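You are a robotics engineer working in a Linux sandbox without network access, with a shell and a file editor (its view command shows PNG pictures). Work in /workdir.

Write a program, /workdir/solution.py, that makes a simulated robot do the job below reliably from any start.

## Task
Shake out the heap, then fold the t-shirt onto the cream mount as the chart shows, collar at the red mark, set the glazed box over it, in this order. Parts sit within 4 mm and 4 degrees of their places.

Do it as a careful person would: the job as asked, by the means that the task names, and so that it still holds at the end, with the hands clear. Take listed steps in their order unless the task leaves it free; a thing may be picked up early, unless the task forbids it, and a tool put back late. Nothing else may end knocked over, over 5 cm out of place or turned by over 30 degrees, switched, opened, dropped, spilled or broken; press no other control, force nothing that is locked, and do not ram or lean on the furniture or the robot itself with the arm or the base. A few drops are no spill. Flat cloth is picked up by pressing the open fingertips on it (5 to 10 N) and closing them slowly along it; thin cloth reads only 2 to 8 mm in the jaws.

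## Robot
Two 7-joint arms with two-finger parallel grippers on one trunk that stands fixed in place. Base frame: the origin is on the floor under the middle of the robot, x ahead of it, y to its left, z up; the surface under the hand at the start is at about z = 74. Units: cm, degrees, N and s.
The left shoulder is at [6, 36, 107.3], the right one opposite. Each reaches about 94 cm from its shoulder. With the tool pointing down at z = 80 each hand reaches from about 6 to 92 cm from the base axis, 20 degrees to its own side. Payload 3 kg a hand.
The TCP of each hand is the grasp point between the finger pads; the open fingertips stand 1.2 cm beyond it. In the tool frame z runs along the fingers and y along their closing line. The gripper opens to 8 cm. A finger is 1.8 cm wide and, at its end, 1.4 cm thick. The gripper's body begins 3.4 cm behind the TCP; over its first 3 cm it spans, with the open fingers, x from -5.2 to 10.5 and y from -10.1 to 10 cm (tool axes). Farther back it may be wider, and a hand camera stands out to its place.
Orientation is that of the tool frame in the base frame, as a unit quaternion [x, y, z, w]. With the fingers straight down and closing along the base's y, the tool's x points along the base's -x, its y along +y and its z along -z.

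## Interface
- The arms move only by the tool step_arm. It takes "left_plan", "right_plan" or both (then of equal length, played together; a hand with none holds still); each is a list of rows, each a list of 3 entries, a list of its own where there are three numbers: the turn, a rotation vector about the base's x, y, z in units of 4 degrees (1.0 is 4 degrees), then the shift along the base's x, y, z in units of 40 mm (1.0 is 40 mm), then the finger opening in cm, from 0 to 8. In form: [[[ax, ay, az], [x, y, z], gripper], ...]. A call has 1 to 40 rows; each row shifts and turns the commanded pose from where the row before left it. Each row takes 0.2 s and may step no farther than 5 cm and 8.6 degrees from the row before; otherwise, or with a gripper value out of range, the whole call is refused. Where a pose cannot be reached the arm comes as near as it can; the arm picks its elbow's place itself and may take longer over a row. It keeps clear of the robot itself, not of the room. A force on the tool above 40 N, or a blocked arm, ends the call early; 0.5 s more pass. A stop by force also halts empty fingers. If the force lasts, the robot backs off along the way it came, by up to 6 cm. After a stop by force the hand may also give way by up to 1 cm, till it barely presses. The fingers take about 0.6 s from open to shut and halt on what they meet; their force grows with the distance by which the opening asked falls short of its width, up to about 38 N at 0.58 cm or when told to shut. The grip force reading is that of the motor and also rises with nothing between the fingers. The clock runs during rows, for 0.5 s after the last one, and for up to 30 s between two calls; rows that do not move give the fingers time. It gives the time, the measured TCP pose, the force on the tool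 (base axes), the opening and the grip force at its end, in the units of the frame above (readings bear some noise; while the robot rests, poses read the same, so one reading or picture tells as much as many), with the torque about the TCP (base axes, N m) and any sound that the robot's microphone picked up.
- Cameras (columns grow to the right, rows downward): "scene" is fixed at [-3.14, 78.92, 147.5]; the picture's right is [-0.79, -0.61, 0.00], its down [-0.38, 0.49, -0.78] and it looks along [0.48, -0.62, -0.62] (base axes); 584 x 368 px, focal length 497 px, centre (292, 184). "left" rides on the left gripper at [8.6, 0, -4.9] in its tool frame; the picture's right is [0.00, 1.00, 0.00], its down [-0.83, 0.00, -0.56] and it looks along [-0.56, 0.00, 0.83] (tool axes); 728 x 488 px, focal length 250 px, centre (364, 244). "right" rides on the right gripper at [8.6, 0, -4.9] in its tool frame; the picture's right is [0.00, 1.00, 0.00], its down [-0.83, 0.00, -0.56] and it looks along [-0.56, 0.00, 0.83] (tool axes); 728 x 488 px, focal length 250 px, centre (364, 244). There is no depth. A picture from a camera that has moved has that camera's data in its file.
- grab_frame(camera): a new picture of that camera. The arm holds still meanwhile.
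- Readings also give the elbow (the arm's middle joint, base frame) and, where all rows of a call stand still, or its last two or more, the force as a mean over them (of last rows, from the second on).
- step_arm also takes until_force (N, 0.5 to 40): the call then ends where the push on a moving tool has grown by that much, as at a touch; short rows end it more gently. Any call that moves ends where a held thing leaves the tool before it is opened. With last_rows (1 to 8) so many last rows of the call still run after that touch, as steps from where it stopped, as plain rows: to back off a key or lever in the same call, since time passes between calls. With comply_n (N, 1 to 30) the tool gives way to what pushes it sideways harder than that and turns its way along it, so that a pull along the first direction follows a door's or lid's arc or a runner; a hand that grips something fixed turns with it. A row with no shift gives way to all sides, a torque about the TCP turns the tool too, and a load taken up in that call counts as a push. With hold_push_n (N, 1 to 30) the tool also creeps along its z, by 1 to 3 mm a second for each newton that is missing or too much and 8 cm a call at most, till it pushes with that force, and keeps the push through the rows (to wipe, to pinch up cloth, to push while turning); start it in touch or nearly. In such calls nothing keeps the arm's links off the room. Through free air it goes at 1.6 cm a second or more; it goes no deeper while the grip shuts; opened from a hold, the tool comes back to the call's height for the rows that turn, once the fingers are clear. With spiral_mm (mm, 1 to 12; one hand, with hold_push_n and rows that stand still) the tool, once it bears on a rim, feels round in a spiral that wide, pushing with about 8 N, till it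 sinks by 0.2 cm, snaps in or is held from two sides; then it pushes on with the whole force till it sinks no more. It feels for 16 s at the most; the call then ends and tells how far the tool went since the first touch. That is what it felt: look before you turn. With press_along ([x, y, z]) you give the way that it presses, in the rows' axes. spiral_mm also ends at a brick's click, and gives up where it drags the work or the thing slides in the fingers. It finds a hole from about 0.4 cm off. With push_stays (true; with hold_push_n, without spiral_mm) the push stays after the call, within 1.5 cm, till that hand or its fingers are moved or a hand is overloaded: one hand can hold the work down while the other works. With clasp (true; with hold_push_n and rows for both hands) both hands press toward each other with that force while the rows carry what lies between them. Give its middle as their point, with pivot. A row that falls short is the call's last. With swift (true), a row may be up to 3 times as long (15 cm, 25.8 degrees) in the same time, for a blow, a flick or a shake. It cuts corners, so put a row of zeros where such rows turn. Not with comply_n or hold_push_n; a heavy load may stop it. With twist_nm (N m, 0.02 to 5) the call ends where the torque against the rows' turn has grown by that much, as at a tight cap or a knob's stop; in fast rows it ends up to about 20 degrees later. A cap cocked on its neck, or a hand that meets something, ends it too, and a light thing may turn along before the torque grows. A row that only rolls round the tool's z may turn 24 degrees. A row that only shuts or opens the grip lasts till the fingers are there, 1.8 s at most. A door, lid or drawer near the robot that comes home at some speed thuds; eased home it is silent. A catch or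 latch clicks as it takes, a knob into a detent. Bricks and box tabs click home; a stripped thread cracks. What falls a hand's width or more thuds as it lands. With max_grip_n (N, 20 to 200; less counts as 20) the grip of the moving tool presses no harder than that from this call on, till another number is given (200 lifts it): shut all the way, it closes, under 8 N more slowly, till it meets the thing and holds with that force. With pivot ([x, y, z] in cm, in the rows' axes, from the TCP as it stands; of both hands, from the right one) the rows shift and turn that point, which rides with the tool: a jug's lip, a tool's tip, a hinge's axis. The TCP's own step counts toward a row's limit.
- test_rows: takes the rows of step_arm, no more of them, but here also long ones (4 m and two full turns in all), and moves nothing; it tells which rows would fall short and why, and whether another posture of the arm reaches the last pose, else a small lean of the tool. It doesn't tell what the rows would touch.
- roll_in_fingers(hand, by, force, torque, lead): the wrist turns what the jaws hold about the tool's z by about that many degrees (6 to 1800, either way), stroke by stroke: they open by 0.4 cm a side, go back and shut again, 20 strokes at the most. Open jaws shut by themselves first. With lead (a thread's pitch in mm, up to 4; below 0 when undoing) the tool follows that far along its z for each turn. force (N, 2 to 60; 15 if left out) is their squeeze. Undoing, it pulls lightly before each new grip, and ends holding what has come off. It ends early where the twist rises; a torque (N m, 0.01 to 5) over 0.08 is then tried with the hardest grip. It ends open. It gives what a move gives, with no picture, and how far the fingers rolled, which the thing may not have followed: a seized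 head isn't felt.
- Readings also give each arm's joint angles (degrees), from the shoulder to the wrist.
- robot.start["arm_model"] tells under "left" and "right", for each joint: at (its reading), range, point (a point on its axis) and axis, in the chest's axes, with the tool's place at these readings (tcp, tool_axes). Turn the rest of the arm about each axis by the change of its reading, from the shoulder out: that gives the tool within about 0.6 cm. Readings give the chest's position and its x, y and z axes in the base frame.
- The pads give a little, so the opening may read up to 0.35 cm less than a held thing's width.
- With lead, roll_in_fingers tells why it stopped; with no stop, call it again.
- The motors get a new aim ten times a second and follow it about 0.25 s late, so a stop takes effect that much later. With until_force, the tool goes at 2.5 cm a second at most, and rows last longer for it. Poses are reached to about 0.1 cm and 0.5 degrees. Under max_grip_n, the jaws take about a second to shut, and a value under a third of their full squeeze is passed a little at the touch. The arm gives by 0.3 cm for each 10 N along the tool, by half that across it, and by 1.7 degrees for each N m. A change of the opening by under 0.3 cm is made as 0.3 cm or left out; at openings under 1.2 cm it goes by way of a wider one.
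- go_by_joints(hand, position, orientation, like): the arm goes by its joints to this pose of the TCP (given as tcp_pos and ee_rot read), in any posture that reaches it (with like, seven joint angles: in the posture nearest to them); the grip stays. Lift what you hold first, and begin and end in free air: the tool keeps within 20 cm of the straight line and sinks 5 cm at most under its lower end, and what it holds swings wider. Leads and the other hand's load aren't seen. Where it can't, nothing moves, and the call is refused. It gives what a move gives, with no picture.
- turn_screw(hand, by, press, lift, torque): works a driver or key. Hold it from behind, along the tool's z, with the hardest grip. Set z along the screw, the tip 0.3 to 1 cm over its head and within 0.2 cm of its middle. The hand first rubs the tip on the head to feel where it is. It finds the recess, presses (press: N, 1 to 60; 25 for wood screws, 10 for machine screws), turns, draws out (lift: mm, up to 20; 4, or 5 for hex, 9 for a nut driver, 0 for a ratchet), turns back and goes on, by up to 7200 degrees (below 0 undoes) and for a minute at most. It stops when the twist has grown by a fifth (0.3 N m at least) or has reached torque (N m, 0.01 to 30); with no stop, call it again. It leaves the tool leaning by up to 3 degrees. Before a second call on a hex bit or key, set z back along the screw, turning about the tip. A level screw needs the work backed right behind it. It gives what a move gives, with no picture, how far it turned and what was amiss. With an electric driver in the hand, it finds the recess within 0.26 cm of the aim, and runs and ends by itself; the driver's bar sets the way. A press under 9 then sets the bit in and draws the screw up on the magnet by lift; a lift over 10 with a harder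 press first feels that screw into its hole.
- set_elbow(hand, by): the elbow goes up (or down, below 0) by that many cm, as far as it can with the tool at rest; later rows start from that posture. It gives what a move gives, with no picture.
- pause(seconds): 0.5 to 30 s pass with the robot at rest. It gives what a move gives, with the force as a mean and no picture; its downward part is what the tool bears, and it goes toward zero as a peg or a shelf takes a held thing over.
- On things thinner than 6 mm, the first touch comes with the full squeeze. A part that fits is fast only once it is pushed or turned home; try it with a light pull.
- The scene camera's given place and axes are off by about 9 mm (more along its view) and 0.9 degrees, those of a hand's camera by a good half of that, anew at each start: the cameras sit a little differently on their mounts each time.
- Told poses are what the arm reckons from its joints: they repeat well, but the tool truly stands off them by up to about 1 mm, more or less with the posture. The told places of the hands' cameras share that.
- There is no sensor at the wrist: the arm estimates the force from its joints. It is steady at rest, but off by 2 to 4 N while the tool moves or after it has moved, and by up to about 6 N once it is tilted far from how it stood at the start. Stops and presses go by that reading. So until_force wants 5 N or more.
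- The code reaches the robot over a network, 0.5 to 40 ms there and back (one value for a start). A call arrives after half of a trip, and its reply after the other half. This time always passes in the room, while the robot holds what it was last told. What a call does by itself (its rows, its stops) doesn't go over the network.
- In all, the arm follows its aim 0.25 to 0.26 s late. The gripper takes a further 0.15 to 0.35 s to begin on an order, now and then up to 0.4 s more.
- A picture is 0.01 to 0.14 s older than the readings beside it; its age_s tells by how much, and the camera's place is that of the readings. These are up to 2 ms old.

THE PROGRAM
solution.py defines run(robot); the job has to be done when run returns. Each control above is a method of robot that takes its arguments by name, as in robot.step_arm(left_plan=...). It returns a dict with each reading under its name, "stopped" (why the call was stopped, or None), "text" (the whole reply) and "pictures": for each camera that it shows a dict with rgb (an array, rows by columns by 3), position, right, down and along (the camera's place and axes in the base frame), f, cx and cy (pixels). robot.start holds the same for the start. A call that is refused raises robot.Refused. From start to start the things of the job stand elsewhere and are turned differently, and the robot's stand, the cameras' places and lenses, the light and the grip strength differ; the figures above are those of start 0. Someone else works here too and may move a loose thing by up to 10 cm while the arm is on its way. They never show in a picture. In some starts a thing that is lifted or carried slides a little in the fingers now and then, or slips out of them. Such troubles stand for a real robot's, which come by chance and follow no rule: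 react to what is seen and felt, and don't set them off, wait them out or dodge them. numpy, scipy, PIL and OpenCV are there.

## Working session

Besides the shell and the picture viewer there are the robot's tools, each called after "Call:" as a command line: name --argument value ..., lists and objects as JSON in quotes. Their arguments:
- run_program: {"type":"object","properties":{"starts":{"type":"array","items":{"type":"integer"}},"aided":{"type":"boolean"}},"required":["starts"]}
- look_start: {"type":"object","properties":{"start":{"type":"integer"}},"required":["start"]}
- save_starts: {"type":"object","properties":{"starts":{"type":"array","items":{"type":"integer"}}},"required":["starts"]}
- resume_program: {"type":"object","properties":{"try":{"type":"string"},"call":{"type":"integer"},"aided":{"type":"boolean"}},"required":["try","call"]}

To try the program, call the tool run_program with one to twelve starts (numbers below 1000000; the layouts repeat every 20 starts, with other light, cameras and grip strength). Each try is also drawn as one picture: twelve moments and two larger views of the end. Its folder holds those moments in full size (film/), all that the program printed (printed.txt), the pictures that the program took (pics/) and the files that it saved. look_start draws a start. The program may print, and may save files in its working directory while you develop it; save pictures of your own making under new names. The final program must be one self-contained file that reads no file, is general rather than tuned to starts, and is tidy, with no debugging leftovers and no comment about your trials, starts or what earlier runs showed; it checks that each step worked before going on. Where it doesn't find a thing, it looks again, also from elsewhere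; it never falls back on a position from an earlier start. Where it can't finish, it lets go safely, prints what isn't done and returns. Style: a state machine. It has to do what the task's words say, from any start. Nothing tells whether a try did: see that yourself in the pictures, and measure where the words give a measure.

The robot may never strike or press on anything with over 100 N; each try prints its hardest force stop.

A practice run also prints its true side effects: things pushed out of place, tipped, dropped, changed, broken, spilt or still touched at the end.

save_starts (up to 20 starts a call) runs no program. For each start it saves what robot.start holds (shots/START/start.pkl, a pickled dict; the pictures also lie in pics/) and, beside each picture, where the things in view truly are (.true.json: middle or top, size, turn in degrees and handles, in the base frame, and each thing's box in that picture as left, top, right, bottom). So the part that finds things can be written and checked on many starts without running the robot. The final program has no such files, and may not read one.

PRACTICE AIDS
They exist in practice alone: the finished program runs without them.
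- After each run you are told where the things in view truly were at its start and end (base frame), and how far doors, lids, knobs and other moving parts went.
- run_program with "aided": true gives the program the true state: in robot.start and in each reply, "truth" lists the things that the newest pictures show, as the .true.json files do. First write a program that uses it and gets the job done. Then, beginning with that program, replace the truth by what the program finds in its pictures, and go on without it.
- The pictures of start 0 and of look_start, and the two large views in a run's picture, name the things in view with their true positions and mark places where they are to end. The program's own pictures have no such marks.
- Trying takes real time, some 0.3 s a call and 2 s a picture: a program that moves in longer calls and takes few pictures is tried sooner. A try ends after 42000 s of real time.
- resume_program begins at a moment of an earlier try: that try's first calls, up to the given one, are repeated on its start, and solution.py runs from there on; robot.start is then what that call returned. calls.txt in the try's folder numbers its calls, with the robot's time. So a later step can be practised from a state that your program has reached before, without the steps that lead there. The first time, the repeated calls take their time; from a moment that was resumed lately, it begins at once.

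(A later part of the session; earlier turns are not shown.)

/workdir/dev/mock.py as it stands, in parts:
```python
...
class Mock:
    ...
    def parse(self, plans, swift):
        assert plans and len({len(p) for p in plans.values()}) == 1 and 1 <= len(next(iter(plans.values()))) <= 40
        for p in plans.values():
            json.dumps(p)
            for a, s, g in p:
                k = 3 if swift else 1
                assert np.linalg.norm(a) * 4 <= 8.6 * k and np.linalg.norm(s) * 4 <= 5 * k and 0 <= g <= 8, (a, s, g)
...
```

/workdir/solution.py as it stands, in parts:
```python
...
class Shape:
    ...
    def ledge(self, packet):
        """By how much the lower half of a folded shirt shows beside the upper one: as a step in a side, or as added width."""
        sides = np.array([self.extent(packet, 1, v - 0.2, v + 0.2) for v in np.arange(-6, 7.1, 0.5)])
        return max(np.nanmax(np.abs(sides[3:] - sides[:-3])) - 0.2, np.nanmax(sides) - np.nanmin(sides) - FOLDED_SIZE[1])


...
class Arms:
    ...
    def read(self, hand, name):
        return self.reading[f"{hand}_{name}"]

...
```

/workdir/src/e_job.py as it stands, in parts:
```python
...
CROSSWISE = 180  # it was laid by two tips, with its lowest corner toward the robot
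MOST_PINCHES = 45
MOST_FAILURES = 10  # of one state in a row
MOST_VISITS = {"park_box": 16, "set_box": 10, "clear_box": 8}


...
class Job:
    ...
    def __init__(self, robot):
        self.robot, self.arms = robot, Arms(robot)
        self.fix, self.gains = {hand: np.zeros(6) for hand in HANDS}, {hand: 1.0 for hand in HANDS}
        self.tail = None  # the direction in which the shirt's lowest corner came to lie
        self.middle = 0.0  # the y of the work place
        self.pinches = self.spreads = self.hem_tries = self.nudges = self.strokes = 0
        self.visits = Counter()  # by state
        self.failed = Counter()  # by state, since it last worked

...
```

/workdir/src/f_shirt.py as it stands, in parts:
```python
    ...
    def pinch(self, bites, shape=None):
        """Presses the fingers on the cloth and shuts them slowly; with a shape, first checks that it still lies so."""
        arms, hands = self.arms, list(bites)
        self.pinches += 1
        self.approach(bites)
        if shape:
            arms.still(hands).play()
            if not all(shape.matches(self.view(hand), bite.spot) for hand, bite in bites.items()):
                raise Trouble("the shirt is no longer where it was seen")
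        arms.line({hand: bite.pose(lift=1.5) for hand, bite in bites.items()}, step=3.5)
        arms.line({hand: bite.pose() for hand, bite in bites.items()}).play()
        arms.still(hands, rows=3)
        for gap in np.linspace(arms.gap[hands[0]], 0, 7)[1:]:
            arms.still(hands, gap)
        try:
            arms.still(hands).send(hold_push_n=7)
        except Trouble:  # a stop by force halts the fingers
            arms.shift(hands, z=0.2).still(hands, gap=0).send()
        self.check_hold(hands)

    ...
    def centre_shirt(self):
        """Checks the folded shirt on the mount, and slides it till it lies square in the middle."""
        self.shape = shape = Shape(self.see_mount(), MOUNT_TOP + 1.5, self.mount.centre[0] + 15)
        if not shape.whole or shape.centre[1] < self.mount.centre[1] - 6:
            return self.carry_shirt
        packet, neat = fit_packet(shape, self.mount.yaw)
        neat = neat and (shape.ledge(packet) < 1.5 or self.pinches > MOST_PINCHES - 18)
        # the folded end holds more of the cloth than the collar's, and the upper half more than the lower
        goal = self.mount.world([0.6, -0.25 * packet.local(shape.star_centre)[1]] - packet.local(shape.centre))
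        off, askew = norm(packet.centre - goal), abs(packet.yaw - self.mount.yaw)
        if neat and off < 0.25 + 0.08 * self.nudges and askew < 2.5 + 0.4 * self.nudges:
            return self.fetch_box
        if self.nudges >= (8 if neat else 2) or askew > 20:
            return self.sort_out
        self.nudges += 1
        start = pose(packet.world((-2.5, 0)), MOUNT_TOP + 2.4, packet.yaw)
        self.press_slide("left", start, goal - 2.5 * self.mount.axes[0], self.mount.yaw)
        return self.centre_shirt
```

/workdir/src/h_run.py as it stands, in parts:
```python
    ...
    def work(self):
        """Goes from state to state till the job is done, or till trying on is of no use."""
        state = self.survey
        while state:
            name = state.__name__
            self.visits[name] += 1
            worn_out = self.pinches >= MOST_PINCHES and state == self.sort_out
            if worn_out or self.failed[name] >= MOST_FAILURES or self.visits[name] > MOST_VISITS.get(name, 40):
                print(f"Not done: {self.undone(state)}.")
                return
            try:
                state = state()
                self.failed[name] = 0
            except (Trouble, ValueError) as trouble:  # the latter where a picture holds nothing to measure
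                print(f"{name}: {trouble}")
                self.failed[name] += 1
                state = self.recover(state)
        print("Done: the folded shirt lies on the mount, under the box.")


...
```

Call:
run_program --starts '[1224,1225,1226,1227,1228,1229,1230,1231,1232,1233,1234,1235]' --aided true

```text
start 1224: the program ran to its end; ended at 543 s after 279 calls; force stops 0; side effects: none; picture: runs/031_start1224/film.png
truly, at the start (base frame, cm): baby t-shirt middle [45.0, 25.0, 77.1], its own corners (two of the hem, then the upper outer ends) [[41.8, 22.7, 74.1], [40.0, 29.7, 74.1], [41.1, 31.1, 74.1], [51.4, 20.1, 74.1]], the middle of its top edge [45.3, 29.2, 77.8], 21% lying open; glazed box middle [43.8, -4.2, 77.5], turned 78.0 degrees; cream mount middle [44.0, 58.5, 75.0], turned -90.0 degrees; box frame back middle [44.0, 58.5, 74.4], turned -90.0 degrees; folding chart middle [71.5, 23.9, 87.3], turned -87.0 degrees; card tray middle [70.2, 64.9, 76.7], turned 91.0 degrees
truly, at the end (base frame, cm): baby t-shirt middle [73.5, 66.7, 77.8], its own corners (two of the hem, then the upper outer ends) [[70.1, 63.8, 74.5], [68.7, 67.0, 74.5], [70.9, 67.9, 74.5], [80.1, 63.0, 74.5]], the middle of its top edge [73.0, 72.7, 75.3], 20% lying open; glazed box middle [43.9, 59.3, 78.4], turned 87.0 degrees; cream mount middle [43.9, 59.1, 75.0], turned -93.0 degrees; box frame back middle [43.9, 59.1, 74.4], turned -93.0 degrees; card tray middle [70.2, 64.9, 76.7], turned 91.0 degrees; folding chart middle [71.5, 23.9, 87.3], turned -87.0 degrees
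ok ok ok ok ok ok ok ok Done: the folded shirt lies on the mount, under the box.

start 1225: the program ran to its end; ended at 566 s after 297 calls; force stops 0; side effects: none; picture: runs/031_start1225/film.png
truly, at the start (base frame, cm): baby t-shirt middle [44.9, 26.0, 77.2], its own corners (two of the hem, then the upper outer ends) [[49.8, 29.3, 74.2], [45.7, 28.4, 74.2], [36.9, 31.5, 74.5], [48.1, 17.3, 74.1]], the middle of its top edge [36.6, 21.5, 75.0], 24% lying open; glazed box middle [43.0, -12.3, 77.5], turned 70.0 degrees; cream mount middle [44.0, 58.5, 75.0], turned -90.0 degrees; box frame back middle [44.0, 58.5, 74.4], turned -90.0 degrees; folding chart middle [71.6, 24.3, 87.3], turned -86.0 degrees
truly, at the end (base frame, cm): baby t-shirt middle [72.2, 66.6, 77.5], its own corners (two of the hem, then the upper outer ends) [[73.9, 73.8, 74.5], [73.8, 67.8, 76.0], [64.9, 67.2, 74.5], [79.3, 66.2, 74.5]], the middle of its top edge [70.7, 61.3, 75.8], 20% lying open; glazed box middle [43.9, 59.3, 78.4], turned 87.0 degrees; cream mount middle [44.0, 59.1, 75.0], turned -92.0 degrees; box frame back middle [44.0, 59.1, 74.4], turned -92.0 degrees; card tray middle [70.7, 69.5, 76.7], turned 91.0 degrees; folding chart middle [71.6, 24.3, 87.3], turned -86.0 degrees
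ok ok ok ok #171 set_box: the box is no longer where it was seen
[chk -9.3 -70.0 y-1 t-0,-0 set_b] ok ok ok ok Done: the folded shirt lies on the mount, under the box.

start 1226: the program ran to its end; ended at 574 s after 303 calls; force stops 0; side effects: none; picture: runs/031_start1226/film.png
truly, at the start (base frame, cm): baby t-shirt middle [45.1, 24.0, 77.2], its own corners (two of the hem, then the upper outer ends) [[40.2, 20.8, 74.2], [44.3, 21.6, 74.2], [53.1, 18.6, 74.5], [41.9, 32.7, 74.1]], the middle of its top edge [53.4, 28.6, 75.0], 24% lying open; glazed box middle [42.6, -6.3, 77.5], turned 58.0 degrees; cream mount middle [44.0, 58.5, 75.0], turned -90.0 degrees; folding chart middle [72.5, 24.9, 87.3], turned -90.0 degrees; box frame back middle [44.0, 58.5, 74.4], turned -90.0 degrees
truly, at the end (base frame, cm): baby t-shirt middle [71.5, 66.6, 77.7], its own corners (two of the hem, then the upper outer ends) [[70.2, 61.1, 74.6], [71.0, 66.2, 76.8], [78.1, 63.8, 74.5], [62.5, 70.4, 74.5]], the middle of its top edge [73.3, 71.2, 75.1], 20% lying open; glazed box middle [43.9, 58.6, 78.4], turned 88.0 degrees; cream mount middle [44.0, 58.5, 75.0], turned -92.0 degrees; box frame back middle [44.0, 58.5, 74.4], turned -92.0 degrees; card tray middle [69.7, 63.6, 76.7], turned 90.0 degrees; folding chart middle [72.5, 24.9, 87.3], turned -90.0 degrees
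#21 park_box: the box is no longer where it was seen
ok ok #105 clear_box: stopped in row 5 : the held thing left the to
ok ok ok #198 set_box: stopped in row 34 : the held thing left the t
[chk -1.5 -1.9 y4 t1,1 clear] ok ok ok Done: the folded shirt lies on the mount, under the box.

start 1227: the program ran to its end; ended at 656 s after 351 calls; force stops 0; side effects: none; picture: runs/031_start1227/film.png
truly, at the start (base frame, cm): baby t-shirt middle [44.9, 26.0, 77.2], its own corners (two of the hem, then the upper outer ends) [[49.8, 29.2, 74.2], [45.7, 28.4, 74.2], [36.9, 31.4, 74.5], [48.1, 17.3, 74.1]], the middle of its top edge [36.6, 21.4, 75.0], 24% lying open; glazed box middle [42.6, -12.0, 77.5], turned 176.0 degrees; folding chart middle [66.0, 23.2, 87.3], turned -90.0 degrees; cream mount middle [44.0, 58.5, 75.0], turned -90.0 degrees; box frame back middle [44.0, 58.5, 74.4], turned -90.0 degrees
truly, at the end (base frame, cm): baby t-shirt middle [72.7, 66.9, 77.6], its own corners (two of the hem, then the upper outer ends) [[72.9, 72.7, 74.6], [74.5, 68.4, 75.6], [65.2, 67.9, 74.5], [79.5, 65.7, 74.5]], the middle of its top edge [71.1, 61.1, 75.7], 19% lying open; glazed box middle [43.9, 59.0, 78.4], turned 88.0 degrees; cream mount middle [43.8, 58.8, 75.0], turned -92.0 degrees; box frame back middle [43.8, 58.8, 74.4], turned -92.0 degrees; folding chart middle [66.0, 23.2, 87.3], turned -90.0 degrees; card tray middle [73.1, 64.6, 76.7], turned 88.0 degrees
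ok ok #106 clear_box: stopped in row 17 : the held thing left the t
[chk -1.1 -8.7 y-1 t1,2 clear] #137 set_box: stopped in row 33 : the held thing left the t
[chk -0.8 -2.7 y-2 t1,2 clear] ok ok ok #247 clear_box: stopped in row 13 : the held thing left the t
[chk -0.2 -3.0 y-2 t-0,2 clear] ok ok ok Done: the folded shirt lies on the mount, under the box.

start 1228: the program ran to its end; ended at 1119 s after 609 calls; force stops 0; side effects: none; picture: runs/031_start1228/film.png
truly, at the start (base frame, cm): baby t-shirt middle [55.1, 35.0, 77.1], its own corners (two of the hem, then the upper outer ends) [[58.2, 37.3, 74.1], [60.0, 30.3, 74.1], [58.9, 28.9, 74.1], [48.6, 39.9, 74.1]], the middle of its top edge [54.7, 30.8, 77.8], 21% lying open; glazed box middle [52.3, 9.5, 77.5], turned -157.0 degrees; cream mount middle [54.0, 68.5, 75.0], turned -90.0 degrees; box frame back middle [54.0, 68.5, 74.4], turned -90.0 degrees
truly, at the end (base frame, cm): baby t-shirt middle [70.1, 78.8, 77.0], its own corners (two of the hem, then the upper outer ends) [[73.5, 77.6, 78.0], [73.3, 74.4, 78.5], [72.0, 72.8, 76.5], [64.9, 85.2, 74.2]], the middle of its top edge [68.7, 70.6, 74.2], 19% lying open; glazed box middle [53.2, 69.1, 78.4], turned 84.0 degrees; cream mount middle [53.2, 69.0, 75.0], turned -95.0 degrees; box frame back middle [53.1, 68.9, 74.4], turned -95.0 degrees; card tray middle [82.9, 73.8, 76.7], turned 82.0 degrees; folding chart middle [82.7, 35.8, 87.3], turned -91.0 degrees
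#29 park_box: the box is no longer where it was seen
#69 set_box: stopped in row 10 : the held thing left the t
[chk -3.2 -29.3 y0 t-0,0 set_b] [chk -0.3 -0.2 y-1 t3,-0 clear] [chk -0.1 0.2 y-0 t2,0 clear] #154 set_box: stopped in row 21 : the held thing left the t
[chk -4.3 -22.9 y2 t-0,0 clear] #185 set_box: stopped in row 10 : the held thing left the t
[chk -3.4 -30.8 y-1 t-0,0 set_b] [chk -0.1 -0.1 y-1 t2,0 clear] [chk -0.1 0.2 y-1 t1,0 clear] ok #285 clear_box: stopped in row 13 : the held thing left the t
[chk 0.1 -3.0 y-2 t-0,2 clear] #301 clear_box: stopped in row 6 : the held thing left the to
[chk 0.1 -3.6 y-2 t-0,2 clear] ok ok #394 set_box: stopped in row 33 : the held thing left the t
[chk -0.1 -2.6 y-2 t-0,2 clear] ok ok ok #504 clear_box: stopped in row 16 : the held thing left the t
[chk -0.7 -5.9 y-6 t1,2 clear] ok #566 set_box: stopped in row 33 : the held thing left the t
[chk -0.4 -2.2 y-7 t1,2 clear] ok Done: the folded shirt lies on the mount, under the box.

start 1229: the program ran to its end; ended at 646 s after 335 calls; force stops 0; side effects: none; picture: runs/031_start1229/film.png
truly, at the start (base frame, cm): baby t-shirt middle [50.1, 29.0, 77.2], its own corners (two of the hem, then the upper outer ends) [[45.2, 25.8, 74.2], [49.3, 26.6, 74.2], [58.1, 23.6, 74.5], [46.9, 37.8, 74.1]], the middle of its top edge [58.4, 33.6, 75.0], 24% lying open; glazed box middle [48.0, -4.4, 77.5], turned -14.0 degrees; cream mount middle [49.0, 63.5, 75.0], turned -90.0 degrees; box frame back middle [49.0, 63.5, 74.4], turned -90.0 degrees; folding chart middle [74.9, 23.9, 87.3], turned -92.0 degrees
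truly, at the end (base frame, cm): baby t-shirt middle [71.6, 71.0, 79.0], its own corners (two of the hem, then the upper outer ends) [[67.7, 65.8, 79.1], [71.2, 69.9, 74.7], [79.0, 71.9, 74.5], [65.2, 73.1, 74.1]], the middle of its top edge [73.0, 75.2, 74.9], 18% lying open; glazed box middle [47.4, 61.4, 78.4], turned -83.0 degrees; cream mount middle [47.5, 61.4, 75.0], turned -84.0 degrees; box frame back middle [47.5, 61.3, 74.4], turned -84.0 degrees; card tray middle [78.4, 64.8, 76.7], turned 93.0 degrees; folding chart middle [74.9, 23.9, 87.3], turned -92.0 degrees
ok #75 clear_box: stopped in row 5 : the held thing left the to
[chk 0.0 -0.4 y1 t0,2 clear] ok #138 set_box: stopped in row 11 : the held thing left the t
[chk 0.0 -0.7 y3 t0,2 clear] ok ok ok ok ok ok Done: the folded shirt lies on the mount, under the box.

start 1230: the program ran to its end; ended at 567 s after 294 calls; force stops 0; side effects: none; picture: runs/031_start1230/film.png
truly, at the start (base frame, cm): baby t-shirt middle [45.0, 25.0, 77.1], its own corners (two of the hem, then the upper outer ends) [[41.8, 22.7, 74.1], [40.0, 29.7, 74.1], [41.1, 31.1, 74.1], [51.4, 20.1, 74.1]], the middle of its top edge [45.3, 29.2, 77.8], 21% lying open; glazed box middle [43.5, 1.8, 77.5], turned -12.0 degrees; cream mount middle [44.0, 58.5, 75.0], turned -90.0 degrees; folding chart middle [71.5, 23.3, 87.3], turned -94.0 degrees; box frame back middle [44.0, 58.5, 74.4], turned -90.0 degrees
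truly, at the end (base frame, cm): baby t-shirt middle [73.6, 67.3, 77.6], its own corners (two of the hem, then the upper outer ends) [[71.2, 64.2, 74.5], [68.4, 66.2, 74.5], [71.4, 67.6, 74.5], [80.3, 62.1, 74.6]], the middle of its top edge [72.5, 72.9, 74.6], 21% lying open; glazed box middle [44.4, 58.9, 78.4], turned -92.0 degrees; cream mount middle [44.4, 58.8, 75.0], turned -92.0 degrees; box frame back middle [44.4, 58.8, 74.4], turned -92.0 degrees; card tray middle [70.7, 66.8, 76.7], turned 91.0 degrees; folding chart middle [71.5, 23.3, 87.3], turned -94.0 degrees
#21 park_box: the box is no longer where it was seen
ok ok ok ok ok ok ok ok Done: the folded shirt lies on the mount, under the box.

start 1231: the program ran to its end; ended at 675 s after 351 calls; force stops 0; side effects: none; picture: runs/031_start1231/film.png
truly, at the start (base frame, cm): baby t-shirt middle [45.0, 30.1, 77.1], its own corners (two of the hem, then the upper outer ends) [[48.2, 32.3, 74.1], [50.0, 25.4, 74.1], [48.9, 23.9, 74.1], [38.6, 34.9, 74.1]], the middle of its top edge [44.7, 25.8, 77.8], 21% lying open; glazed box middle [47.6, -3.9, 77.5], turned 178.0 degrees; cream mount middle [44.0, 63.5, 75.0], turned -90.0 degrees; box frame back middle [44.0, 63.5, 74.4], turned -90.0 degrees; folding chart middle [73.1, 28.3, 87.3], turned -90.0 degrees
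truly, at the end (base frame, cm): baby t-shirt middle [69.9, 71.1, 77.7], its own corners (two of the hem, then the upper outer ends) [[73.2, 72.2, 74.5], [74.4, 68.7, 74.5], [72.4, 68.4, 74.9], [63.2, 75.7, 74.5]], the middle of its top edge [71.6, 65.6, 74.7], 20% lying open; glazed box middle [43.8, 64.1, 78.4], turned 88.0 degrees; cream mount middle [43.9, 63.9, 75.0], turned -92.0 degrees; box frame back middle [43.9, 63.9, 74.4], turned -92.0 degrees; card tray middle [72.7, 70.8, 76.7], turned 84.0 degrees; folding chart middle [73.1, 28.3, 87.3], turned -90.0 degrees
#59 set_box: stopped in row 25 : the held thing left the t
[chk -1.9 -17.9 y-1 t0,4 clear] ok ok ok ok ok ok #278 set_box: stopped in row 12 : the held thing left the t
[chk -0.1 -0.5 y-2 t-0,2 clear] ok ok Done: the folded shirt lies on the mount, under the box.

start 1232: the program ran to its end; ended at 552 s after 279 calls; force stops 0; side effects: none; picture: runs/031_start1232/film.png
truly, at the start (base frame, cm): baby t-shirt middle [50.0, 25.1, 77.1], its own corners (two of the hem, then the upper outer ends) [[53.2, 27.3, 74.1], [55.0, 20.4, 74.1], [53.9, 18.9, 74.1], [43.6, 29.9, 74.1]], the middle of its top edge [49.7, 20.8, 77.8], 21% lying open; glazed box middle [48.2, -10.9, 77.5], turned 93.0 degrees; cream mount middle [49.0, 58.5, 75.0], turned -90.0 degrees; box frame back middle [49.0, 58.5, 74.4], turned -90.0 degrees
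truly, at the end (base frame, cm): baby t-shirt middle [70.0, 66.5, 79.1], its own corners (two of the hem, then the upper outer ends) [[73.5, 68.9, 74.5], [74.8, 65.9, 74.6], [71.9, 64.3, 74.5], [63.3, 71.9, 74.1]], the middle of its top edge [70.1, 61.9, 77.2], 20% lying open; glazed box middle [49.2, 59.1, 78.4], turned 88.0 degrees; cream mount middle [49.3, 59.0, 75.0], turned -92.0 degrees; box frame back middle [49.3, 59.1, 74.4], turned -92.0 degrees; card tray middle [77.1, 58.7, 76.7], turned 87.0 degrees; folding chart middle [76.2, 19.3, 87.3], turned -87.0 degrees
ok ok ok ok ok ok ok ok Done: the folded shirt lies on the mount, under the box.

start 1233: the program ran to its end; ended at 602 s after 318 calls; force stops 0; side effects: none; picture: runs/031_start1233/film.png
truly, at the start (base frame, cm): baby t-shirt middle [54.9, 26.0, 77.2], its own corners (two of the hem, then the upper outer ends) [[59.8, 29.2, 74.2], [55.7, 28.4, 74.2], [46.9, 31.4, 74.5], [58.1, 17.3, 74.1]], the middle of its top edge [46.6, 21.4, 75.0], 24% lying open; glazed box middle [53.2, -1.1, 77.5], turned 67.0 degrees; cream mount middle [54.0, 58.5, 75.0], turned -90.0 degrees; box frame back middle [54.0, 58.5, 74.4], turned -90.0 degrees; folding chart middle [81.9, 22.3, 87.3], turned -86.0 degrees
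truly, at the end (base frame, cm): baby t-shirt middle [72.1, 66.9, 79.6], its own corners (two of the hem, then the upper outer ends) [[73.0, 71.6, 77.9], [73.1, 68.0, 79.3], [66.3, 67.9, 75.0], [79.4, 66.1, 74.5]], the middle of its top edge [70.1, 63.7, 77.2], 16% lying open; glazed box middle [53.7, 58.8, 78.4], turned 90.0 degrees; cream mount middle [53.7, 58.7, 75.0], turned -91.0 degrees; box frame back middle [53.8, 58.7, 74.4], turned -90.0 degrees; card tray middle [81.8, 59.4, 76.7], turned 89.0 degrees; folding chart middle [81.9, 22.3, 87.3], turned -86.0 degrees
ok ok ok ok #175 set_box: stopped in row 22 : the held thing left the t
[chk -1.4 -24.0 y-5 t-0,-0 set_b] ok #214 clear_box: stopped in row 15 : the held thing left the t
[chk -0.7 -5.7 y0 t1,2 clear] ok ok ok Done: the folded shirt lies on the mount, under the box.

start 1234: the program ran to its end; ended at 819 s after 460 calls; force stops 0; side effects: none; picture: runs/031_start1234/film.png
truly, at the start (base frame, cm): baby t-shirt middle [50.0, 30.0, 77.1], its own corners (two of the hem, then the upper outer ends) [[46.8, 27.7, 74.1], [45.0, 34.7, 74.1], [46.1, 36.1, 74.1], [56.4, 25.1, 74.1]], the middle of its top edge [50.3, 34.2, 77.8], 21% lying open; glazed box middle [50.3, 1.8, 77.5], turned -5.0 degrees; cream mount middle [49.0, 63.5, 75.0], turned -90.0 degrees; box frame back middle [49.0, 63.5, 74.4], turned -90.0 degrees; folding chart middle [75.3, 31.3, 87.3], turned -94.0 degrees
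truly, at the end (base frame, cm): baby t-shirt middle [75.3, 72.3, 77.2], its own corners (two of the hem, then the upper outer ends) [[69.7, 70.2, 75.2], [68.2, 74.8, 74.6], [71.1, 73.5, 74.9], [81.2, 65.8, 74.5]], the middle of its top edge [73.7, 76.5, 74.6], 24% lying open; glazed box middle [47.9, 61.2, 78.4], turned -92.0 degrees; cream mount middle [47.9, 61.0, 75.2], turned -92.0 degrees; box frame back middle [47.8, 59.9, 74.4], turned -91.0 degrees; folding chart middle [75.3, 31.3, 87.3], turned -94.0 degrees; card tray middle [76.5, 72.1, 76.7], turned 89.0 degrees
ok #75 clear_box: stopped in row 28 : the held thing left the t
[chk -2.6 -25.0 y1 t-0,-0 set_b] #97 set_box: stopped in row 26 : the held thing left the t
[chk -1.4 -15.9 y-3 t1,4 clear] ok ok ok ok ok #283 set_box: stopped in row 24 : the held thing left the t
[chk -4.4 -20.8 y-0 t-0,4 clear] #314 set_box: stopped in row 23 : the held thing left the t
[chk -3.3 -20.8 y-4 t-0,3 clear] #331 clear_box: stopped in row 15 : the held thing left the t
[chk -4.7 -27.8 y-3 t-0,-0 set_b] ok #384 set_box: stopped in row 33 : the held thing left the t
[chk -1.0 -0.6 y-1 t1,2 clear] #418 set_box: stopped in row 25 : the held thing left the t
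[chk -4.2 -14.8 y4 t1,4 clear] ok Done: the folded shirt lies on the mount, under the box.

start 1235: the program ran to its end; ended at 613 s after 326 calls; force stops 0; side effects: none; picture: runs/031_start1235/film.png
truly, at the start (base frame, cm): baby t-shirt middle [45.0, 25.0, 77.1], its own corners (two of the hem, then the upper outer ends) [[41.8, 22.7, 74.1], [40.0, 29.7, 74.1], [41.1, 31.1, 74.1], [51.4, 20.1, 74.1]], the middle of its top edge [45.3, 29.2, 77.8], 21% lying open; glazed box middle [46.9, -6.5, 77.5], turned -98.0 degrees; cream mount middle [44.0, 58.5, 75.0], turned -90.0 degrees; box frame back middle [44.0, 58.5, 74.4], turned -90.0 degrees; folding chart middle [73.5, 25.0, 87.3], turned -90.0 degrees
truly, at the end (base frame, cm): baby t-shirt middle [74.3, 67.1, 77.8], its own corners (two of the hem, then the upper outer ends) [[72.4, 64.6, 74.5], [70.5, 66.6, 74.5], [71.6, 68.7, 74.5], [80.9, 63.0, 74.5]], the middle of its top edge [73.2, 72.6, 75.2], 20% lying open; glazed box middle [45.1, 57.5, 78.4], turned -94.0 degrees; cream mount middle [45.1, 57.4, 75.0], turned -94.0 degrees; box frame back middle [45.1, 57.3, 74.4], turned -94.0 degrees; card tray middle [71.0, 68.9, 76.7], turned 91.0 degrees; folding chart middle [73.5, 25.0, 87.3], turned -90.0 degrees
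ok ok ok ok ok ok #237 set_box: stopped in row 28 : the held thing left the t
[chk -2.5 -12.5 y-2 t1,4 clear] #254 clear_box: stopped in row 10 : the held thing left the t
[chk -2.8 -13.4 y-2 t1,4 clear] ok ok Done: the folded shirt lies on the mount, under the box.
```

```bash
cd /workdir; cat > dev/ev2.py <<'E'
import sys, re, glob, ast
f = sorted(glob.glob(f'/workdir/runs/*{sys.argv[1]}/log.txt'))[-1]; last = None; out = []
for l in open(f):
    if l.startswith('STATE'): out.append(l.split()[1][:5])
    elif l.startswith('TROUBLE'): out.append('!' + l[19:25].strip())
    elif ' frame ' in l:
        T = ast.literal_eval(l[l.index('['):]); m = [t for t in T if 74.9 < t['centre'][2] < 75.6 and 'yaw' in t]
        if m and (last is None or abs(m[0]['centre'][0] - last[0]) + abs(m[0]['centre'][1] - last[1]) > 0.45 or m[0]['centre'][2] != last[2]):
            last = m[0]['centre']; out.append('<#%s %s %s t%s>' % (l.split()[0], last, m[0]['yaw'], m[0].get('tilt')))
print(' '.join(out))
E
for s in 1234 1229 1235 1228; do python3 dev/ev2.py $s; echo; done; cat shots/0/pics/000_scene.true.json | python3 -c "
import json,sys
for t in json.load(sys.stdin)['things']:
    if 'mount' in t['name'] or 'back' in t['name']: print(t)"
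```

```text
surve <#3 [49.0, 63.5, 75.0] -90.0 t0> park_ park_ park_ sort_ shake fetch set_b check clear !row 28 check set_b !row 26 check clear centr fetch set_b check clear centr fetch set_b check clear centr fetch set_b check clear centr fetch set_b check <#226 [48.8, 63.2, 75.0] -92.0 t0> clear centr fetch set_b <#243 [48.8, 61.8, 75.0] -93.0 t0> check clear centr fetch set_b !row 24 check clear centr fetch set_b !row 23 check clear !row 15 check set_b check <#358 [48.5, 62.1, 75.2] -94.0 t1> clear centr fetch set_b <#375 [48.3, 61.4, 75.2] -93.0 t1> !row 33 check clear centr fetch <#407 [47.8, 60.8, 75.2] -92.0 t1> set_b !row 25 check clear centr fetch set_b check

surve <#3 [49.0, 63.5, 75.0] -90.0 t0> park_ park_ park_ sort_ shake fetch set_b check clear !row 5 check clear centr fetch set_b <#97 [48.5, 63.0, 75.0] -88.0 t0> check clear centr fetch set_b <#128 [48.3, 62.7, 75.0] -87.0 t0> !row 11 check clear centr fetch set_b <#160 [48.1, 62.0, 75.0] -86.0 t0> check clear centr fetch set_b check clear centr fetch set_b <#222 [48.0, 61.5, 75.0] -85.0 t0> check <#236 [47.6, 61.3, 75.0] -84.0 t0> clear centr fetch set_b check clear centr fetch set_b check clear centr fetch set_b check

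surve <#3 [44.0, 58.5, 75.0] -90.0 t0> park_ park_ sort_ shake fetch set_b check clear centr fetch set_b check clear centr fetch set_b <#104 [44.1, 57.7, 75.0] -91.0 t0> check clear centr fetch set_b check clear centr fetch set_b check clear centr fetch set_b check clear centr fetch set_b <#228 [44.7, 57.3, 75.0] -93.0 t0> !row 28 check clear !row 10 check clear centr fetch set_b check <#289 [45.2, 57.7, 75.0] -93.0 t0> clear centr fetch set_b check

surve <#3 [54.0, 68.5, 75.0] -90.0 t0> park_ park_ !no lon park_ park_ sort_ shake fetch set_b !row 10 check set_b check clear centr fetch set_b check clear centr fetch set_b <#145 [53.8, 68.9, 75.0] -91.0 t0> !row 21 check clear centr fetch set_b !row 10 check set_b check clear centr fetch set_b check clear centr fetch set_b check clear !row 13 check clear !row 6 check clear centr fetch set_b check clear centr fetch set_b check clear centr fetch set_b !row 33 check clear centr fetch set_b check clear centr fetch set_b <#448 [53.4, 69.0, 75.0] -93.0 t0> check clear centr fetch set_b check clear !row 16 check clear centr fetch set_b check clear centr fetch set_b !row 33 check clear centr fetch set_b check

{'name': 'cream mount', 'centre': [44.0, 58.5, 75.0], 'size': [19.0, 22.0, 0.9], 'yaw': -90.0, 'tilt': 0, 'foot_top_z': [74.6, 75.5], 'box': [63, 309, 214, 368]}
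{'name': 'box frame back', 'centre': [44.0, 58.5, 74.4], 'size': [22.2, 25.2, 0.9], 'yaw': -90.0, 'tilt': 0, 'foot_top_z': [74.0, 74.9], 'box': [54, 301, 228, 368]}
```

```bash
cd /workdir; python3 - <<'E'
def sub(f, a, b):
    s = open(f).read(); assert s.count(a) == 1, (f, a, s.count(a)); open(f, 'w').write(s.replace(a, b))
sub('src/e_job.py', 'MOST_PINCHES = 45\n', '')
sub('src/e_job.py', 'MOST_VISITS = {"park_box": 16, "set_box": 10, "clear_box": 8}\n', 'MOST_VISITS = 60  # of one state in all\nMOST_BOX_VISITS = {"park_box": 16, "set_box": 10, "clear_box": 8}\n')
sub('src/e_job.py', 'self.pinches = self.spreads', 'self.spreads')
sub('src/f_shirt.py', '        self.pinches += 1\n', '')
sub('src/f_shirt.py', 'neat = neat and (shape.ledge(packet) < 1.5 or self.pinches > MOST_PINCHES - 18)', 'neat = neat and (shape.ledge(packet) < 1.5 or self.visits["fold_top"] > 3)')
sub('src/h_run.py', '''            worn_out = self.pinches >= MOST_PINCHES and state == self.sort_out
            if worn_out or self.failed[name] >= MOST_FAILURES or self.visits[name] > MOST_VISITS.get(name, 40):
''', '''            if self.failed[name] >= MOST_FAILURES or self.visits[name] > MOST_BOX_VISITS.get(name, MOST_VISITS):
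''')
E
grep -n "pinches\|stays_on\|MOST_" src/*.py; cat src/*.py dev/exp_m.py > solution.py; (cd dev; STRIP=1 FLAT=2 timeout 500 python3 mflat.py 3,180,1 2>&1 | tail -3); cat src/*.py > solution.py; awk 'length>140' solution.py | wc -l; rm -rf src_v29; cp -r src src_v29; python3 -c "import ast;ast.parse(open('solution.py').read())"; wc -l solution.py
```

```text
src/e_job.py:17:MOST_FAILURES = 10  # of one state in a row
src/e_job.py:18:MOST_VISITS = 60  # of one state in all
src/e_job.py:19:MOST_BOX_VISITS = {"park_box": 16, "set_box": 10, "clear_box": 8}
src/h_run.py:54:            if self.failed[name] >= MOST_FAILURES or self.visits[name] > MOST_BOX_VISITS.get(name, MOST_VISITS):
centre
Not done: the box is not set over the shirt.
== mock 3 sim 148 s, awake 20 s, real 16 s, calls 125 [41.54, -4.97, 77.62] -90.0 [44.  58.5 75. ]
0
1441 solution.py
```

Call:
run_program --starts '[1072,1073,1074,1075,1076,1077,1078,1079,1080,1081,1082,1083]' --aided false

```text
start 1072: the program ran to its end; ended at 599 s after 255 calls; force stops 0; side effects: none; picture: runs/032_start1072/film.png
truly, at the start (base frame, cm): baby t-shirt middle [50.1, 25.0, 77.1], its own corners (two of the hem, then the upper outer ends) [[53.2, 27.3, 74.1], [55.0, 20.3, 74.1], [53.9, 18.9, 74.1], [43.6, 29.9, 74.1]], the middle of its top edge [49.7, 20.8, 77.8], 21% lying open; glazed box middle [48.2, -10.9, 77.5], turned 93.0 degrees; cream mount middle [49.0, 58.5, 75.0], turned -90.0 degrees; box frame back middle [49.0, 58.5, 74.4], turned -90.0 degrees; folding chart middle [76.2, 19.3, 87.3], turned -87.0 degrees
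truly, at the end (base frame, cm): baby t-shirt middle [49.1, 58.3, 76.8], its own corners (two of the hem, then the upper outer ends) [[54.1, 59.8, 76.4], [54.4, 56.1, 76.8], [50.9, 63.1, 77.1], [53.3, 60.1, 76.5]], the middle of its top edge [57.6, 57.3, 75.8], 26% lying open; glazed box middle [48.9, 58.6, 78.4], turned 90.0 degrees; cream mount middle [48.9, 58.5, 75.0], turned -90.0 degrees; box frame back middle [48.9, 58.5, 74.4], turned -90.0 degrees; card tray middle [77.1, 58.7, 76.7], turned 87.0 degrees; folding chart middle [76.2, 19.3, 87.3], turned -87.0 degrees
fetch_box: the box is no longer where it was seen
Done: the folded shirt lies on the mount, under the box.

start 1073: the program ran to its end; ended at 384 s after 190 calls; force stops 0; side effects: none; picture: runs/032_start1073/film.png
truly, at the start (base frame, cm): baby t-shirt middle [54.9, 26.0, 77.2], its own corners (two of the hem, then the upper outer ends) [[59.8, 29.2, 74.2], [55.7, 28.4, 74.2], [46.9, 31.4, 74.5], [58.1, 17.3, 74.1]], the middle of its top edge [46.6, 21.4, 75.0], 24% lying open; glazed box middle [53.2, -1.1, 77.5], turned 67.0 degrees; folding chart middle [81.9, 22.3, 87.3], turned -86.0 degrees; cream mount middle [54.0, 58.5, 75.0], turned -90.0 degrees; box frame back middle [54.0, 58.5, 74.4], turned -90.0 degrees
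truly, at the end (base frame, cm): baby t-shirt middle [54.2, 58.7, 76.8], its own corners (two of the hem, then the upper outer ends) [[60.8, 60.2, 76.6], [62.3, 57.8, 76.7], [50.6, 55.3, 76.4], [56.6, 57.0, 77.5]], the middle of its top edge [62.8, 58.9, 76.4], 26% lying open; glazed box middle [54.0, 58.6, 78.4], turned 90.0 degrees; cream mount middle [54.1, 58.6, 75.0], turned -90.0 degrees; box frame back middle [54.1, 58.6, 74.4], turned -90.0 degrees; card tray middle [81.8, 59.4, 76.7], turned 89.0 degrees; folding chart middle [81.9, 22.3, 87.3], turned -86.0 degrees
Done: the folded shirt lies on the mount, under the box.

start 1074: the program ran to its end; ended at 760 s after 326 calls; force stops 0; side effects: none; picture: runs/032_start1074/film.png
truly, at the start (base frame, cm): baby t-shirt middle [50.0, 30.0, 77.1], its own corners (two of the hem, then the upper outer ends) [[46.8, 27.7, 74.1], [45.0, 34.7, 74.1], [46.1, 36.1, 74.1], [56.4, 25.1, 74.1]], the middle of its top edge [50.3, 34.2, 77.8], 21% lying open; glazed box middle [50.3, 1.8, 77.5], turned -5.0 degrees; cream mount middle [49.0, 63.5, 75.0], turned -90.0 degrees; box frame back middle [49.0, 63.5, 74.4], turned -90.0 degrees; folding chart middle [75.3, 31.3, 87.3], turned -94.0 degrees
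truly, at the end (base frame, cm): baby t-shirt middle [49.1, 63.5, 76.7], its own corners (two of the hem, then the upper outer ends) [[54.4, 66.4, 76.2], [55.0, 60.0, 76.2], [52.4, 65.3, 76.0], [51.4, 58.3, 76.8]], the middle of its top edge [58.5, 63.4, 75.8], 29% lying open; glazed box middle [48.9, 63.4, 78.4], turned -90.0 degrees; cream mount middle [49.1, 63.5, 75.0], turned -90.0 degrees; box frame back middle [49.1, 63.5, 74.4], turned -90.0 degrees; folding chart middle [75.3, 31.3, 87.3], turned -94.0 degrees; card tray middle [76.5, 72.1, 76.7], turned 89.0 degrees
Done: the folded shirt lies on the mount, under the box.

start 1075: the program ran to its end; ended at 438 s after 205 calls; force stops 0; side effects: none; picture: runs/032_start1075/film.png
truly, at the start (base frame, cm): baby t-shirt middle [45.0, 25.0, 77.1], its own corners (two of the hem, then the upper outer ends) [[41.8, 22.7, 74.1], [40.0, 29.7, 74.1], [41.1, 31.1, 74.1], [51.4, 20.1, 74.1]], the middle of its top edge [45.3, 29.2, 77.8], 21% lying open; glazed box middle [46.9, -6.5, 77.5], turned -98.0 degrees; cream mount middle [44.0, 58.5, 75.0], turned -90.0 degrees; box frame back middle [44.0, 58.5, 74.4], turned -90.0 degrees; folding chart middle [73.5, 25.0, 87.3], turned -90.0 degrees; card tray middle [71.0, 68.9, 76.7], turned 91.0 degrees
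truly, at the end (base frame, cm): baby t-shirt middle [44.3, 58.1, 76.7], its own corners (two of the hem, then the upper outer ends) [[49.5, 61.9, 76.2], [49.9, 55.7, 76.2], [44.3, 52.7, 76.4], [47.8, 54.7, 77.9]], the middle of its top edge [53.5, 57.8, 75.7], 29% lying open; glazed box middle [44.0, 58.6, 78.4], turned -90.0 degrees; cream mount middle [44.1, 58.6, 75.0], turned -90.0 degrees; box frame back middle [44.1, 58.6, 74.4], turned -90.0 degrees; card tray middle [71.0, 68.9, 76.7], turned 91.0 degrees; folding chart middle [73.5, 25.0, 87.3], turned -90.0 degrees
Done: the folded shirt lies on the mount, under the box.

start 1076: the program ran to its end; ended at 490 s after 245 calls; force stops 0; side effects: none; picture: runs/032_start1076/film.png
truly, at the start (base frame, cm): baby t-shirt middle [44.9, 36.0, 77.2], its own corners (two of the hem, then the upper outer ends) [[49.8, 39.2, 74.2], [45.7, 38.4, 74.2], [36.9, 41.4, 74.5], [48.1, 27.3, 74.1]], the middle of its top edge [36.6, 31.4, 75.0], 24% lying open; glazed box middle [47.3, 9.8, 77.5], turned 95.0 degrees; cream mount middle [44.0, 68.5, 75.0], turned -90.0 degrees; box frame back middle [44.0, 68.5, 74.4], turned -90.0 degrees; folding chart middle [73.1, 35.3, 87.3], turned -89.0 degrees
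truly, at the end (base frame, cm): baby t-shirt middle [44.3, 69.1, 76.8], its own corners (two of the hem, then the upper outer ends) [[50.3, 71.9, 76.5], [49.7, 67.4, 76.6], [47.6, 72.4, 77.1], [49.4, 68.9, 76.9]], the middle of its top edge [51.9, 69.0, 75.7], 26% lying open; glazed box middle [43.9, 68.7, 78.4], turned 89.0 degrees; cream mount middle [44.0, 68.6, 75.0], turned -91.0 degrees; box frame back middle [44.0, 68.6, 74.4], turned -90.0 degrees; card tray middle [71.5, 72.6, 76.7], turned 97.0 degrees; folding chart middle [73.1, 35.3, 87.3], turned -89.0 degrees
lay_by_hem: stopped in row 14 (left hand): the arm was blocked (arm near the robot's body); the commanded pose is now the measured one
set_box: stopped in row 8 (left hand): the held thing left the tool; the commanded pose is now the measured one
set_box: stopped in row 8 (left hand): the held thing left the tool; the commanded pose is now the measured one
Done: the folded shirt lies on the mount, under the box.

start 1077: the program ran to its end; ended at 1276 s after 522 calls; force stops 0; side effects: none; picture: runs/032_start1077/film.png
truly, at the start (base frame, cm): baby t-shirt middle [45.1, 25.0, 77.1], its own corners (two of the hem, then the upper outer ends) [[48.2, 27.3, 74.1], [50.0, 20.3, 74.1], [48.9, 18.9, 74.1], [38.6, 29.9, 74.1]], the middle of its top edge [44.7, 20.8, 77.8], 21% lying open; glazed box middle [40.1, 1.4, 77.5], turned -17.0 degrees; cream mount middle [44.0, 58.5, 75.0], turned -90.0 degrees; box frame back middle [44.0, 58.5, 74.4], turned -90.0 degrees; folding chart middle [69.1, 21.1, 87.3], turned -91.0 degrees
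truly, at the end (base frame, cm): baby t-shirt middle [44.2, 58.9, 76.7], its own corners (two of the hem, then the upper outer ends) [[50.6, 62.4, 76.3], [49.9, 57.2, 76.2], [46.0, 63.8, 77.3], [45.5, 57.4, 76.0]], the middle of its top edge [53.2, 58.6, 75.8], 28% lying open; glazed box middle [44.0, 58.7, 78.4], turned -90.0 degrees; cream mount middle [44.1, 58.6, 75.0], turned -90.0 degrees; box frame back middle [44.1, 58.6, 74.4], turned -90.0 degrees; card tray middle [73.0, 61.9, 76.7], turned 86.0 degrees; folding chart middle [69.1, 21.1, 87.3], turned -91.0 degrees
Done: the folded shirt lies on the mount, under the box.

start 1078: the program ran to its end; ended at 586 s after 267 calls; force stops 0; side effects: none; picture: runs/032_start1078/film.png
truly, at the start (base frame, cm): baby t-shirt middle [50.1, 29.0, 77.2], its own corners (two of the hem, then the upper outer ends) [[45.2, 25.8, 74.2], [49.3, 26.6, 74.2], [58.1, 23.6, 74.5], [46.9, 37.8, 74.1]], the middle of its top edge [58.4, 33.6, 75.0], 24% lying open; glazed box middle [49.0, -3.8, 77.5], turned 32.0 degrees; cream mount middle [49.0, 63.5, 75.0], turned -90.0 degrees; box frame back middle [49.0, 63.5, 74.4], turned -90.0 degrees
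truly, at the end (base frame, cm): baby t-shirt middle [49.0, 63.2, 76.7], its own corners (two of the hem, then the upper outer ends) [[53.5, 66.8, 76.5], [53.6, 61.4, 76.3], [53.0, 66.8, 76.7], [52.2, 57.6, 77.1]], the middle of its top edge [58.6, 63.5, 75.8], 29% lying open; glazed box middle [48.9, 63.4, 78.4], turned -90.0 degrees; cream mount middle [48.9, 63.4, 75.0], turned -90.0 degrees; box frame back middle [48.9, 63.4, 74.4], turned -90.0 degrees; card tray middle [76.3, 68.6, 76.7], turned 88.0 degrees; folding chart middle [76.6, 31.1, 87.3], turned -89.0 degrees
Done: the folded shirt lies on the mount, under the box.

start 1079: the program ran to its end; ended at 1718 s after 660 calls; force stops 0; side effects: none; picture: runs/032_start1079/film.png
truly, at the start (base frame, cm): baby t-shirt middle [50.0, 25.0, 77.1], its own corners (two of the hem, then the upper outer ends) [[46.8, 22.7, 74.1], [45.0, 29.7, 74.1], [46.1, 31.1, 74.1], [56.4, 20.1, 74.1]], the middle of its top edge [50.3, 29.2, 77.8], 21% lying open; glazed box middle [48.9, -5.0, 77.5], turned -125.0 degrees; cream mount middle [49.0, 58.5, 75.0], turned -90.0 degrees; box frame back middle [49.0, 58.5, 74.4], turned -90.0 degrees; folding chart middle [77.4, 26.0, 87.3], turned -88.0 degrees
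truly, at the end (base frame, cm): baby t-shirt middle [49.3, 58.5, 76.8], its own corners (two of the hem, then the upper outer ends) [[53.9, 59.8, 76.3], [54.5, 54.4, 76.6], [55.4, 61.1, 76.1], [50.2, 57.4, 76.6]], the middle of its top edge [58.2, 58.1, 75.9], 27% lying open; glazed box middle [48.9, 58.7, 78.4], turned -91.0 degrees; cream mount middle [49.0, 58.5, 75.0], turned -91.0 degrees; box frame back middle [49.1, 58.5, 74.4], turned -91.0 degrees; card tray middle [75.1, 64.7, 76.7], turned 95.0 degrees; folding chart middle [77.4, 26.0, 87.3], turned -88.0 degrees
park_box: the box is no longer where it was seen
Done: the folded shirt lies on the mount, under the box.

start 1080: the program ran to its end; ended at 448 s after 211 calls; force stops 0; side effects: none; picture: runs/032_start1080/film.png
truly, at the start (base frame, cm): baby t-shirt middle [45.0, 25.0, 77.1], its own corners (two of the hem, then the upper outer ends) [[41.8, 22.7, 74.1], [40.0, 29.7, 74.1], [41.1, 31.1, 74.1], [51.4, 20.1, 74.1]], the middle of its top edge [45.3, 29.2, 77.8], 21% lying open; glazed box middle [49.3, -11.6, 77.5], turned -11.0 degrees; cream mount middle [44.0, 58.5, 75.0], turned -90.0 degrees; box frame back middle [44.0, 58.5, 74.4], turned -90.0 degrees; folding chart middle [68.3, 25.2, 87.3], turned -90.0 degrees
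truly, at the end (base frame, cm): baby t-shirt middle [44.1, 58.4, 76.8], its own corners (two of the hem, then the upper outer ends) [[50.8, 60.5, 76.5], [49.7, 57.3, 76.3], [49.2, 56.3, 76.5], [43.1, 64.1, 76.4]], the middle of its top edge [52.7, 59.3, 75.7], 27% lying open; glazed box middle [43.9, 58.6, 78.4], turned -90.0 degrees; cream mount middle [44.0, 58.5, 75.0], turned -90.0 degrees; box frame back middle [44.0, 58.5, 74.4], turned -90.0 degrees; folding chart middle [68.3, 25.2, 87.3], turned -90.0 degrees; card tray middle [69.6, 70.5, 76.7], turned 88.0 degrees
Done: the folded shirt lies on the mount, under the box.

start 1081: the program ran to its end; ended at 518 s after 235 calls; force stops 0; side effects: none; picture: runs/032_start1081/film.png
truly, at the start (base frame, cm): baby t-shirt middle [44.9, 26.0, 77.2], its own corners (two of the hem, then the upper outer ends) [[49.8, 29.3, 74.2], [45.7, 28.4, 74.2], [36.9, 31.5, 74.5], [48.1, 17.3, 74.1]], the middle of its top edge [36.6, 21.5, 75.0], 24% lying open; glazed box middle [43.1, -3.3, 77.5], turned -22.0 degrees; cream mount middle [44.0, 58.5, 75.0], turned -90.0 degrees; box frame back middle [44.0, 58.5, 74.4], turned -90.0 degrees; folding chart middle [72.2, 22.3, 87.3], turned -93.0 degrees
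truly, at the end (base frame, cm): baby t-shirt middle [43.9, 58.6, 76.7], its own corners (two of the hem, then the upper outer ends) [[48.9, 59.3, 76.4], [49.0, 55.9, 76.5], [47.3, 62.2, 76.9], [46.1, 60.3, 76.4]], the middle of its top edge [53.2, 58.8, 75.7], 28% lying open; glazed box middle [44.0, 58.7, 78.4], turned -90.0 degrees; cream mount middle [43.9, 58.6, 75.0], turned -90.0 degrees; box frame back middle [43.9, 58.6, 74.4], turned -90.0 degrees; card tray middle [71.7, 63.0, 76.7], turned 82.0 degrees; folding chart middle [72.2, 22.3, 87.3], turned -93.0 degrees
park_box: the box is no longer where it was seen
Done: the folded shirt lies on the mount, under the box.

start 1082: the program ran to its end; ended at 385 s after 189 calls; force stops 0; side effects: none; picture: runs/032_start1082/film.png
truly, at the start (base frame, cm): baby t-shirt middle [49.9, 31.0, 77.2], its own corners (two of the hem, then the upper outer ends) [[54.8, 34.2, 74.2], [50.7, 33.4, 74.2], [41.9, 36.4, 74.5], [53.1, 22.3, 74.1]], the middle of its top edge [41.6, 26.4, 75.0], 24% lying open; glazed box middle [42.8, -3.2, 77.5], turned -12.0 degrees; cream mount middle [49.0, 63.5, 75.0], turned -90.0 degrees; box frame back middle [49.0, 63.5, 74.4], turned -90.0 degrees; folding chart middle [73.3, 26.8, 87.3], turned -89.0 degrees
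truly, at the end (base frame, cm): baby t-shirt middle [48.9, 63.6, 76.8], its own corners (two of the hem, then the upper outer ends) [[55.0, 66.6, 76.1], [53.6, 59.3, 75.8], [51.9, 66.2, 77.7], [48.4, 71.0, 76.2]], the middle of its top edge [58.1, 63.7, 75.7], 28% lying open; glazed box middle [49.1, 63.7, 78.4], turned -89.0 degrees; cream mount middle [49.1, 63.5, 75.0], turned -90.0 degrees; box frame back middle [49.1, 63.5, 74.4], turned -90.0 degrees; card tray middle [76.8, 66.5, 76.7], turned 89.0 degrees; folding chart middle [73.3, 26.8, 87.3], turned -89.0 degrees
Done: the folded shirt lies on the mount, under the box.

start 1083: the program ran to its end; ended at 466 s after 221 calls; force stops 0; side effects: none; picture: runs/032_start1083/film.png
truly, at the start (base frame, cm): baby t-shirt middle [44.9, 25.0, 77.1], its own corners (two of the hem, then the upper outer ends) [[41.8, 22.7, 74.1], [40.0, 29.7, 74.1], [41.0, 31.2, 74.1], [51.4, 20.1, 74.1]], the middle of its top edge [45.3, 29.3, 77.8], 21% lying open; glazed box middle [43.7, 0.5, 77.5], turned -110.0 degrees; cream mount middle [44.0, 58.5, 75.0], turned -90.0 degrees; box frame back middle [44.0, 58.5, 74.4], turned -90.0 degrees; folding chart middle [71.1, 21.0, 87.3], turned -91.0 degrees
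truly, at the end (base frame, cm): baby t-shirt middle [44.1, 58.5, 76.8], its own corners (two of the hem, then the upper outer ends) [[50.0, 62.4, 76.5], [49.2, 57.3, 76.2], [47.6, 61.1, 76.7], [46.6, 54.0, 77.5]], the middle of its top edge [53.0, 59.1, 75.7], 27% lying open; glazed box middle [44.0, 58.7, 78.4], turned -90.0 degrees; cream mount middle [44.0, 58.5, 75.0], turned -90.0 degrees; box frame back middle [44.0, 58.5, 74.4], turned -90.0 degrees; card tray middle [70.2, 62.5, 76.7], turned 85.0 degrees; folding chart middle [71.1, 21.0, 87.3], turned -91.0 degrees
Done: the folded shirt lies on the mount, under the box.
```

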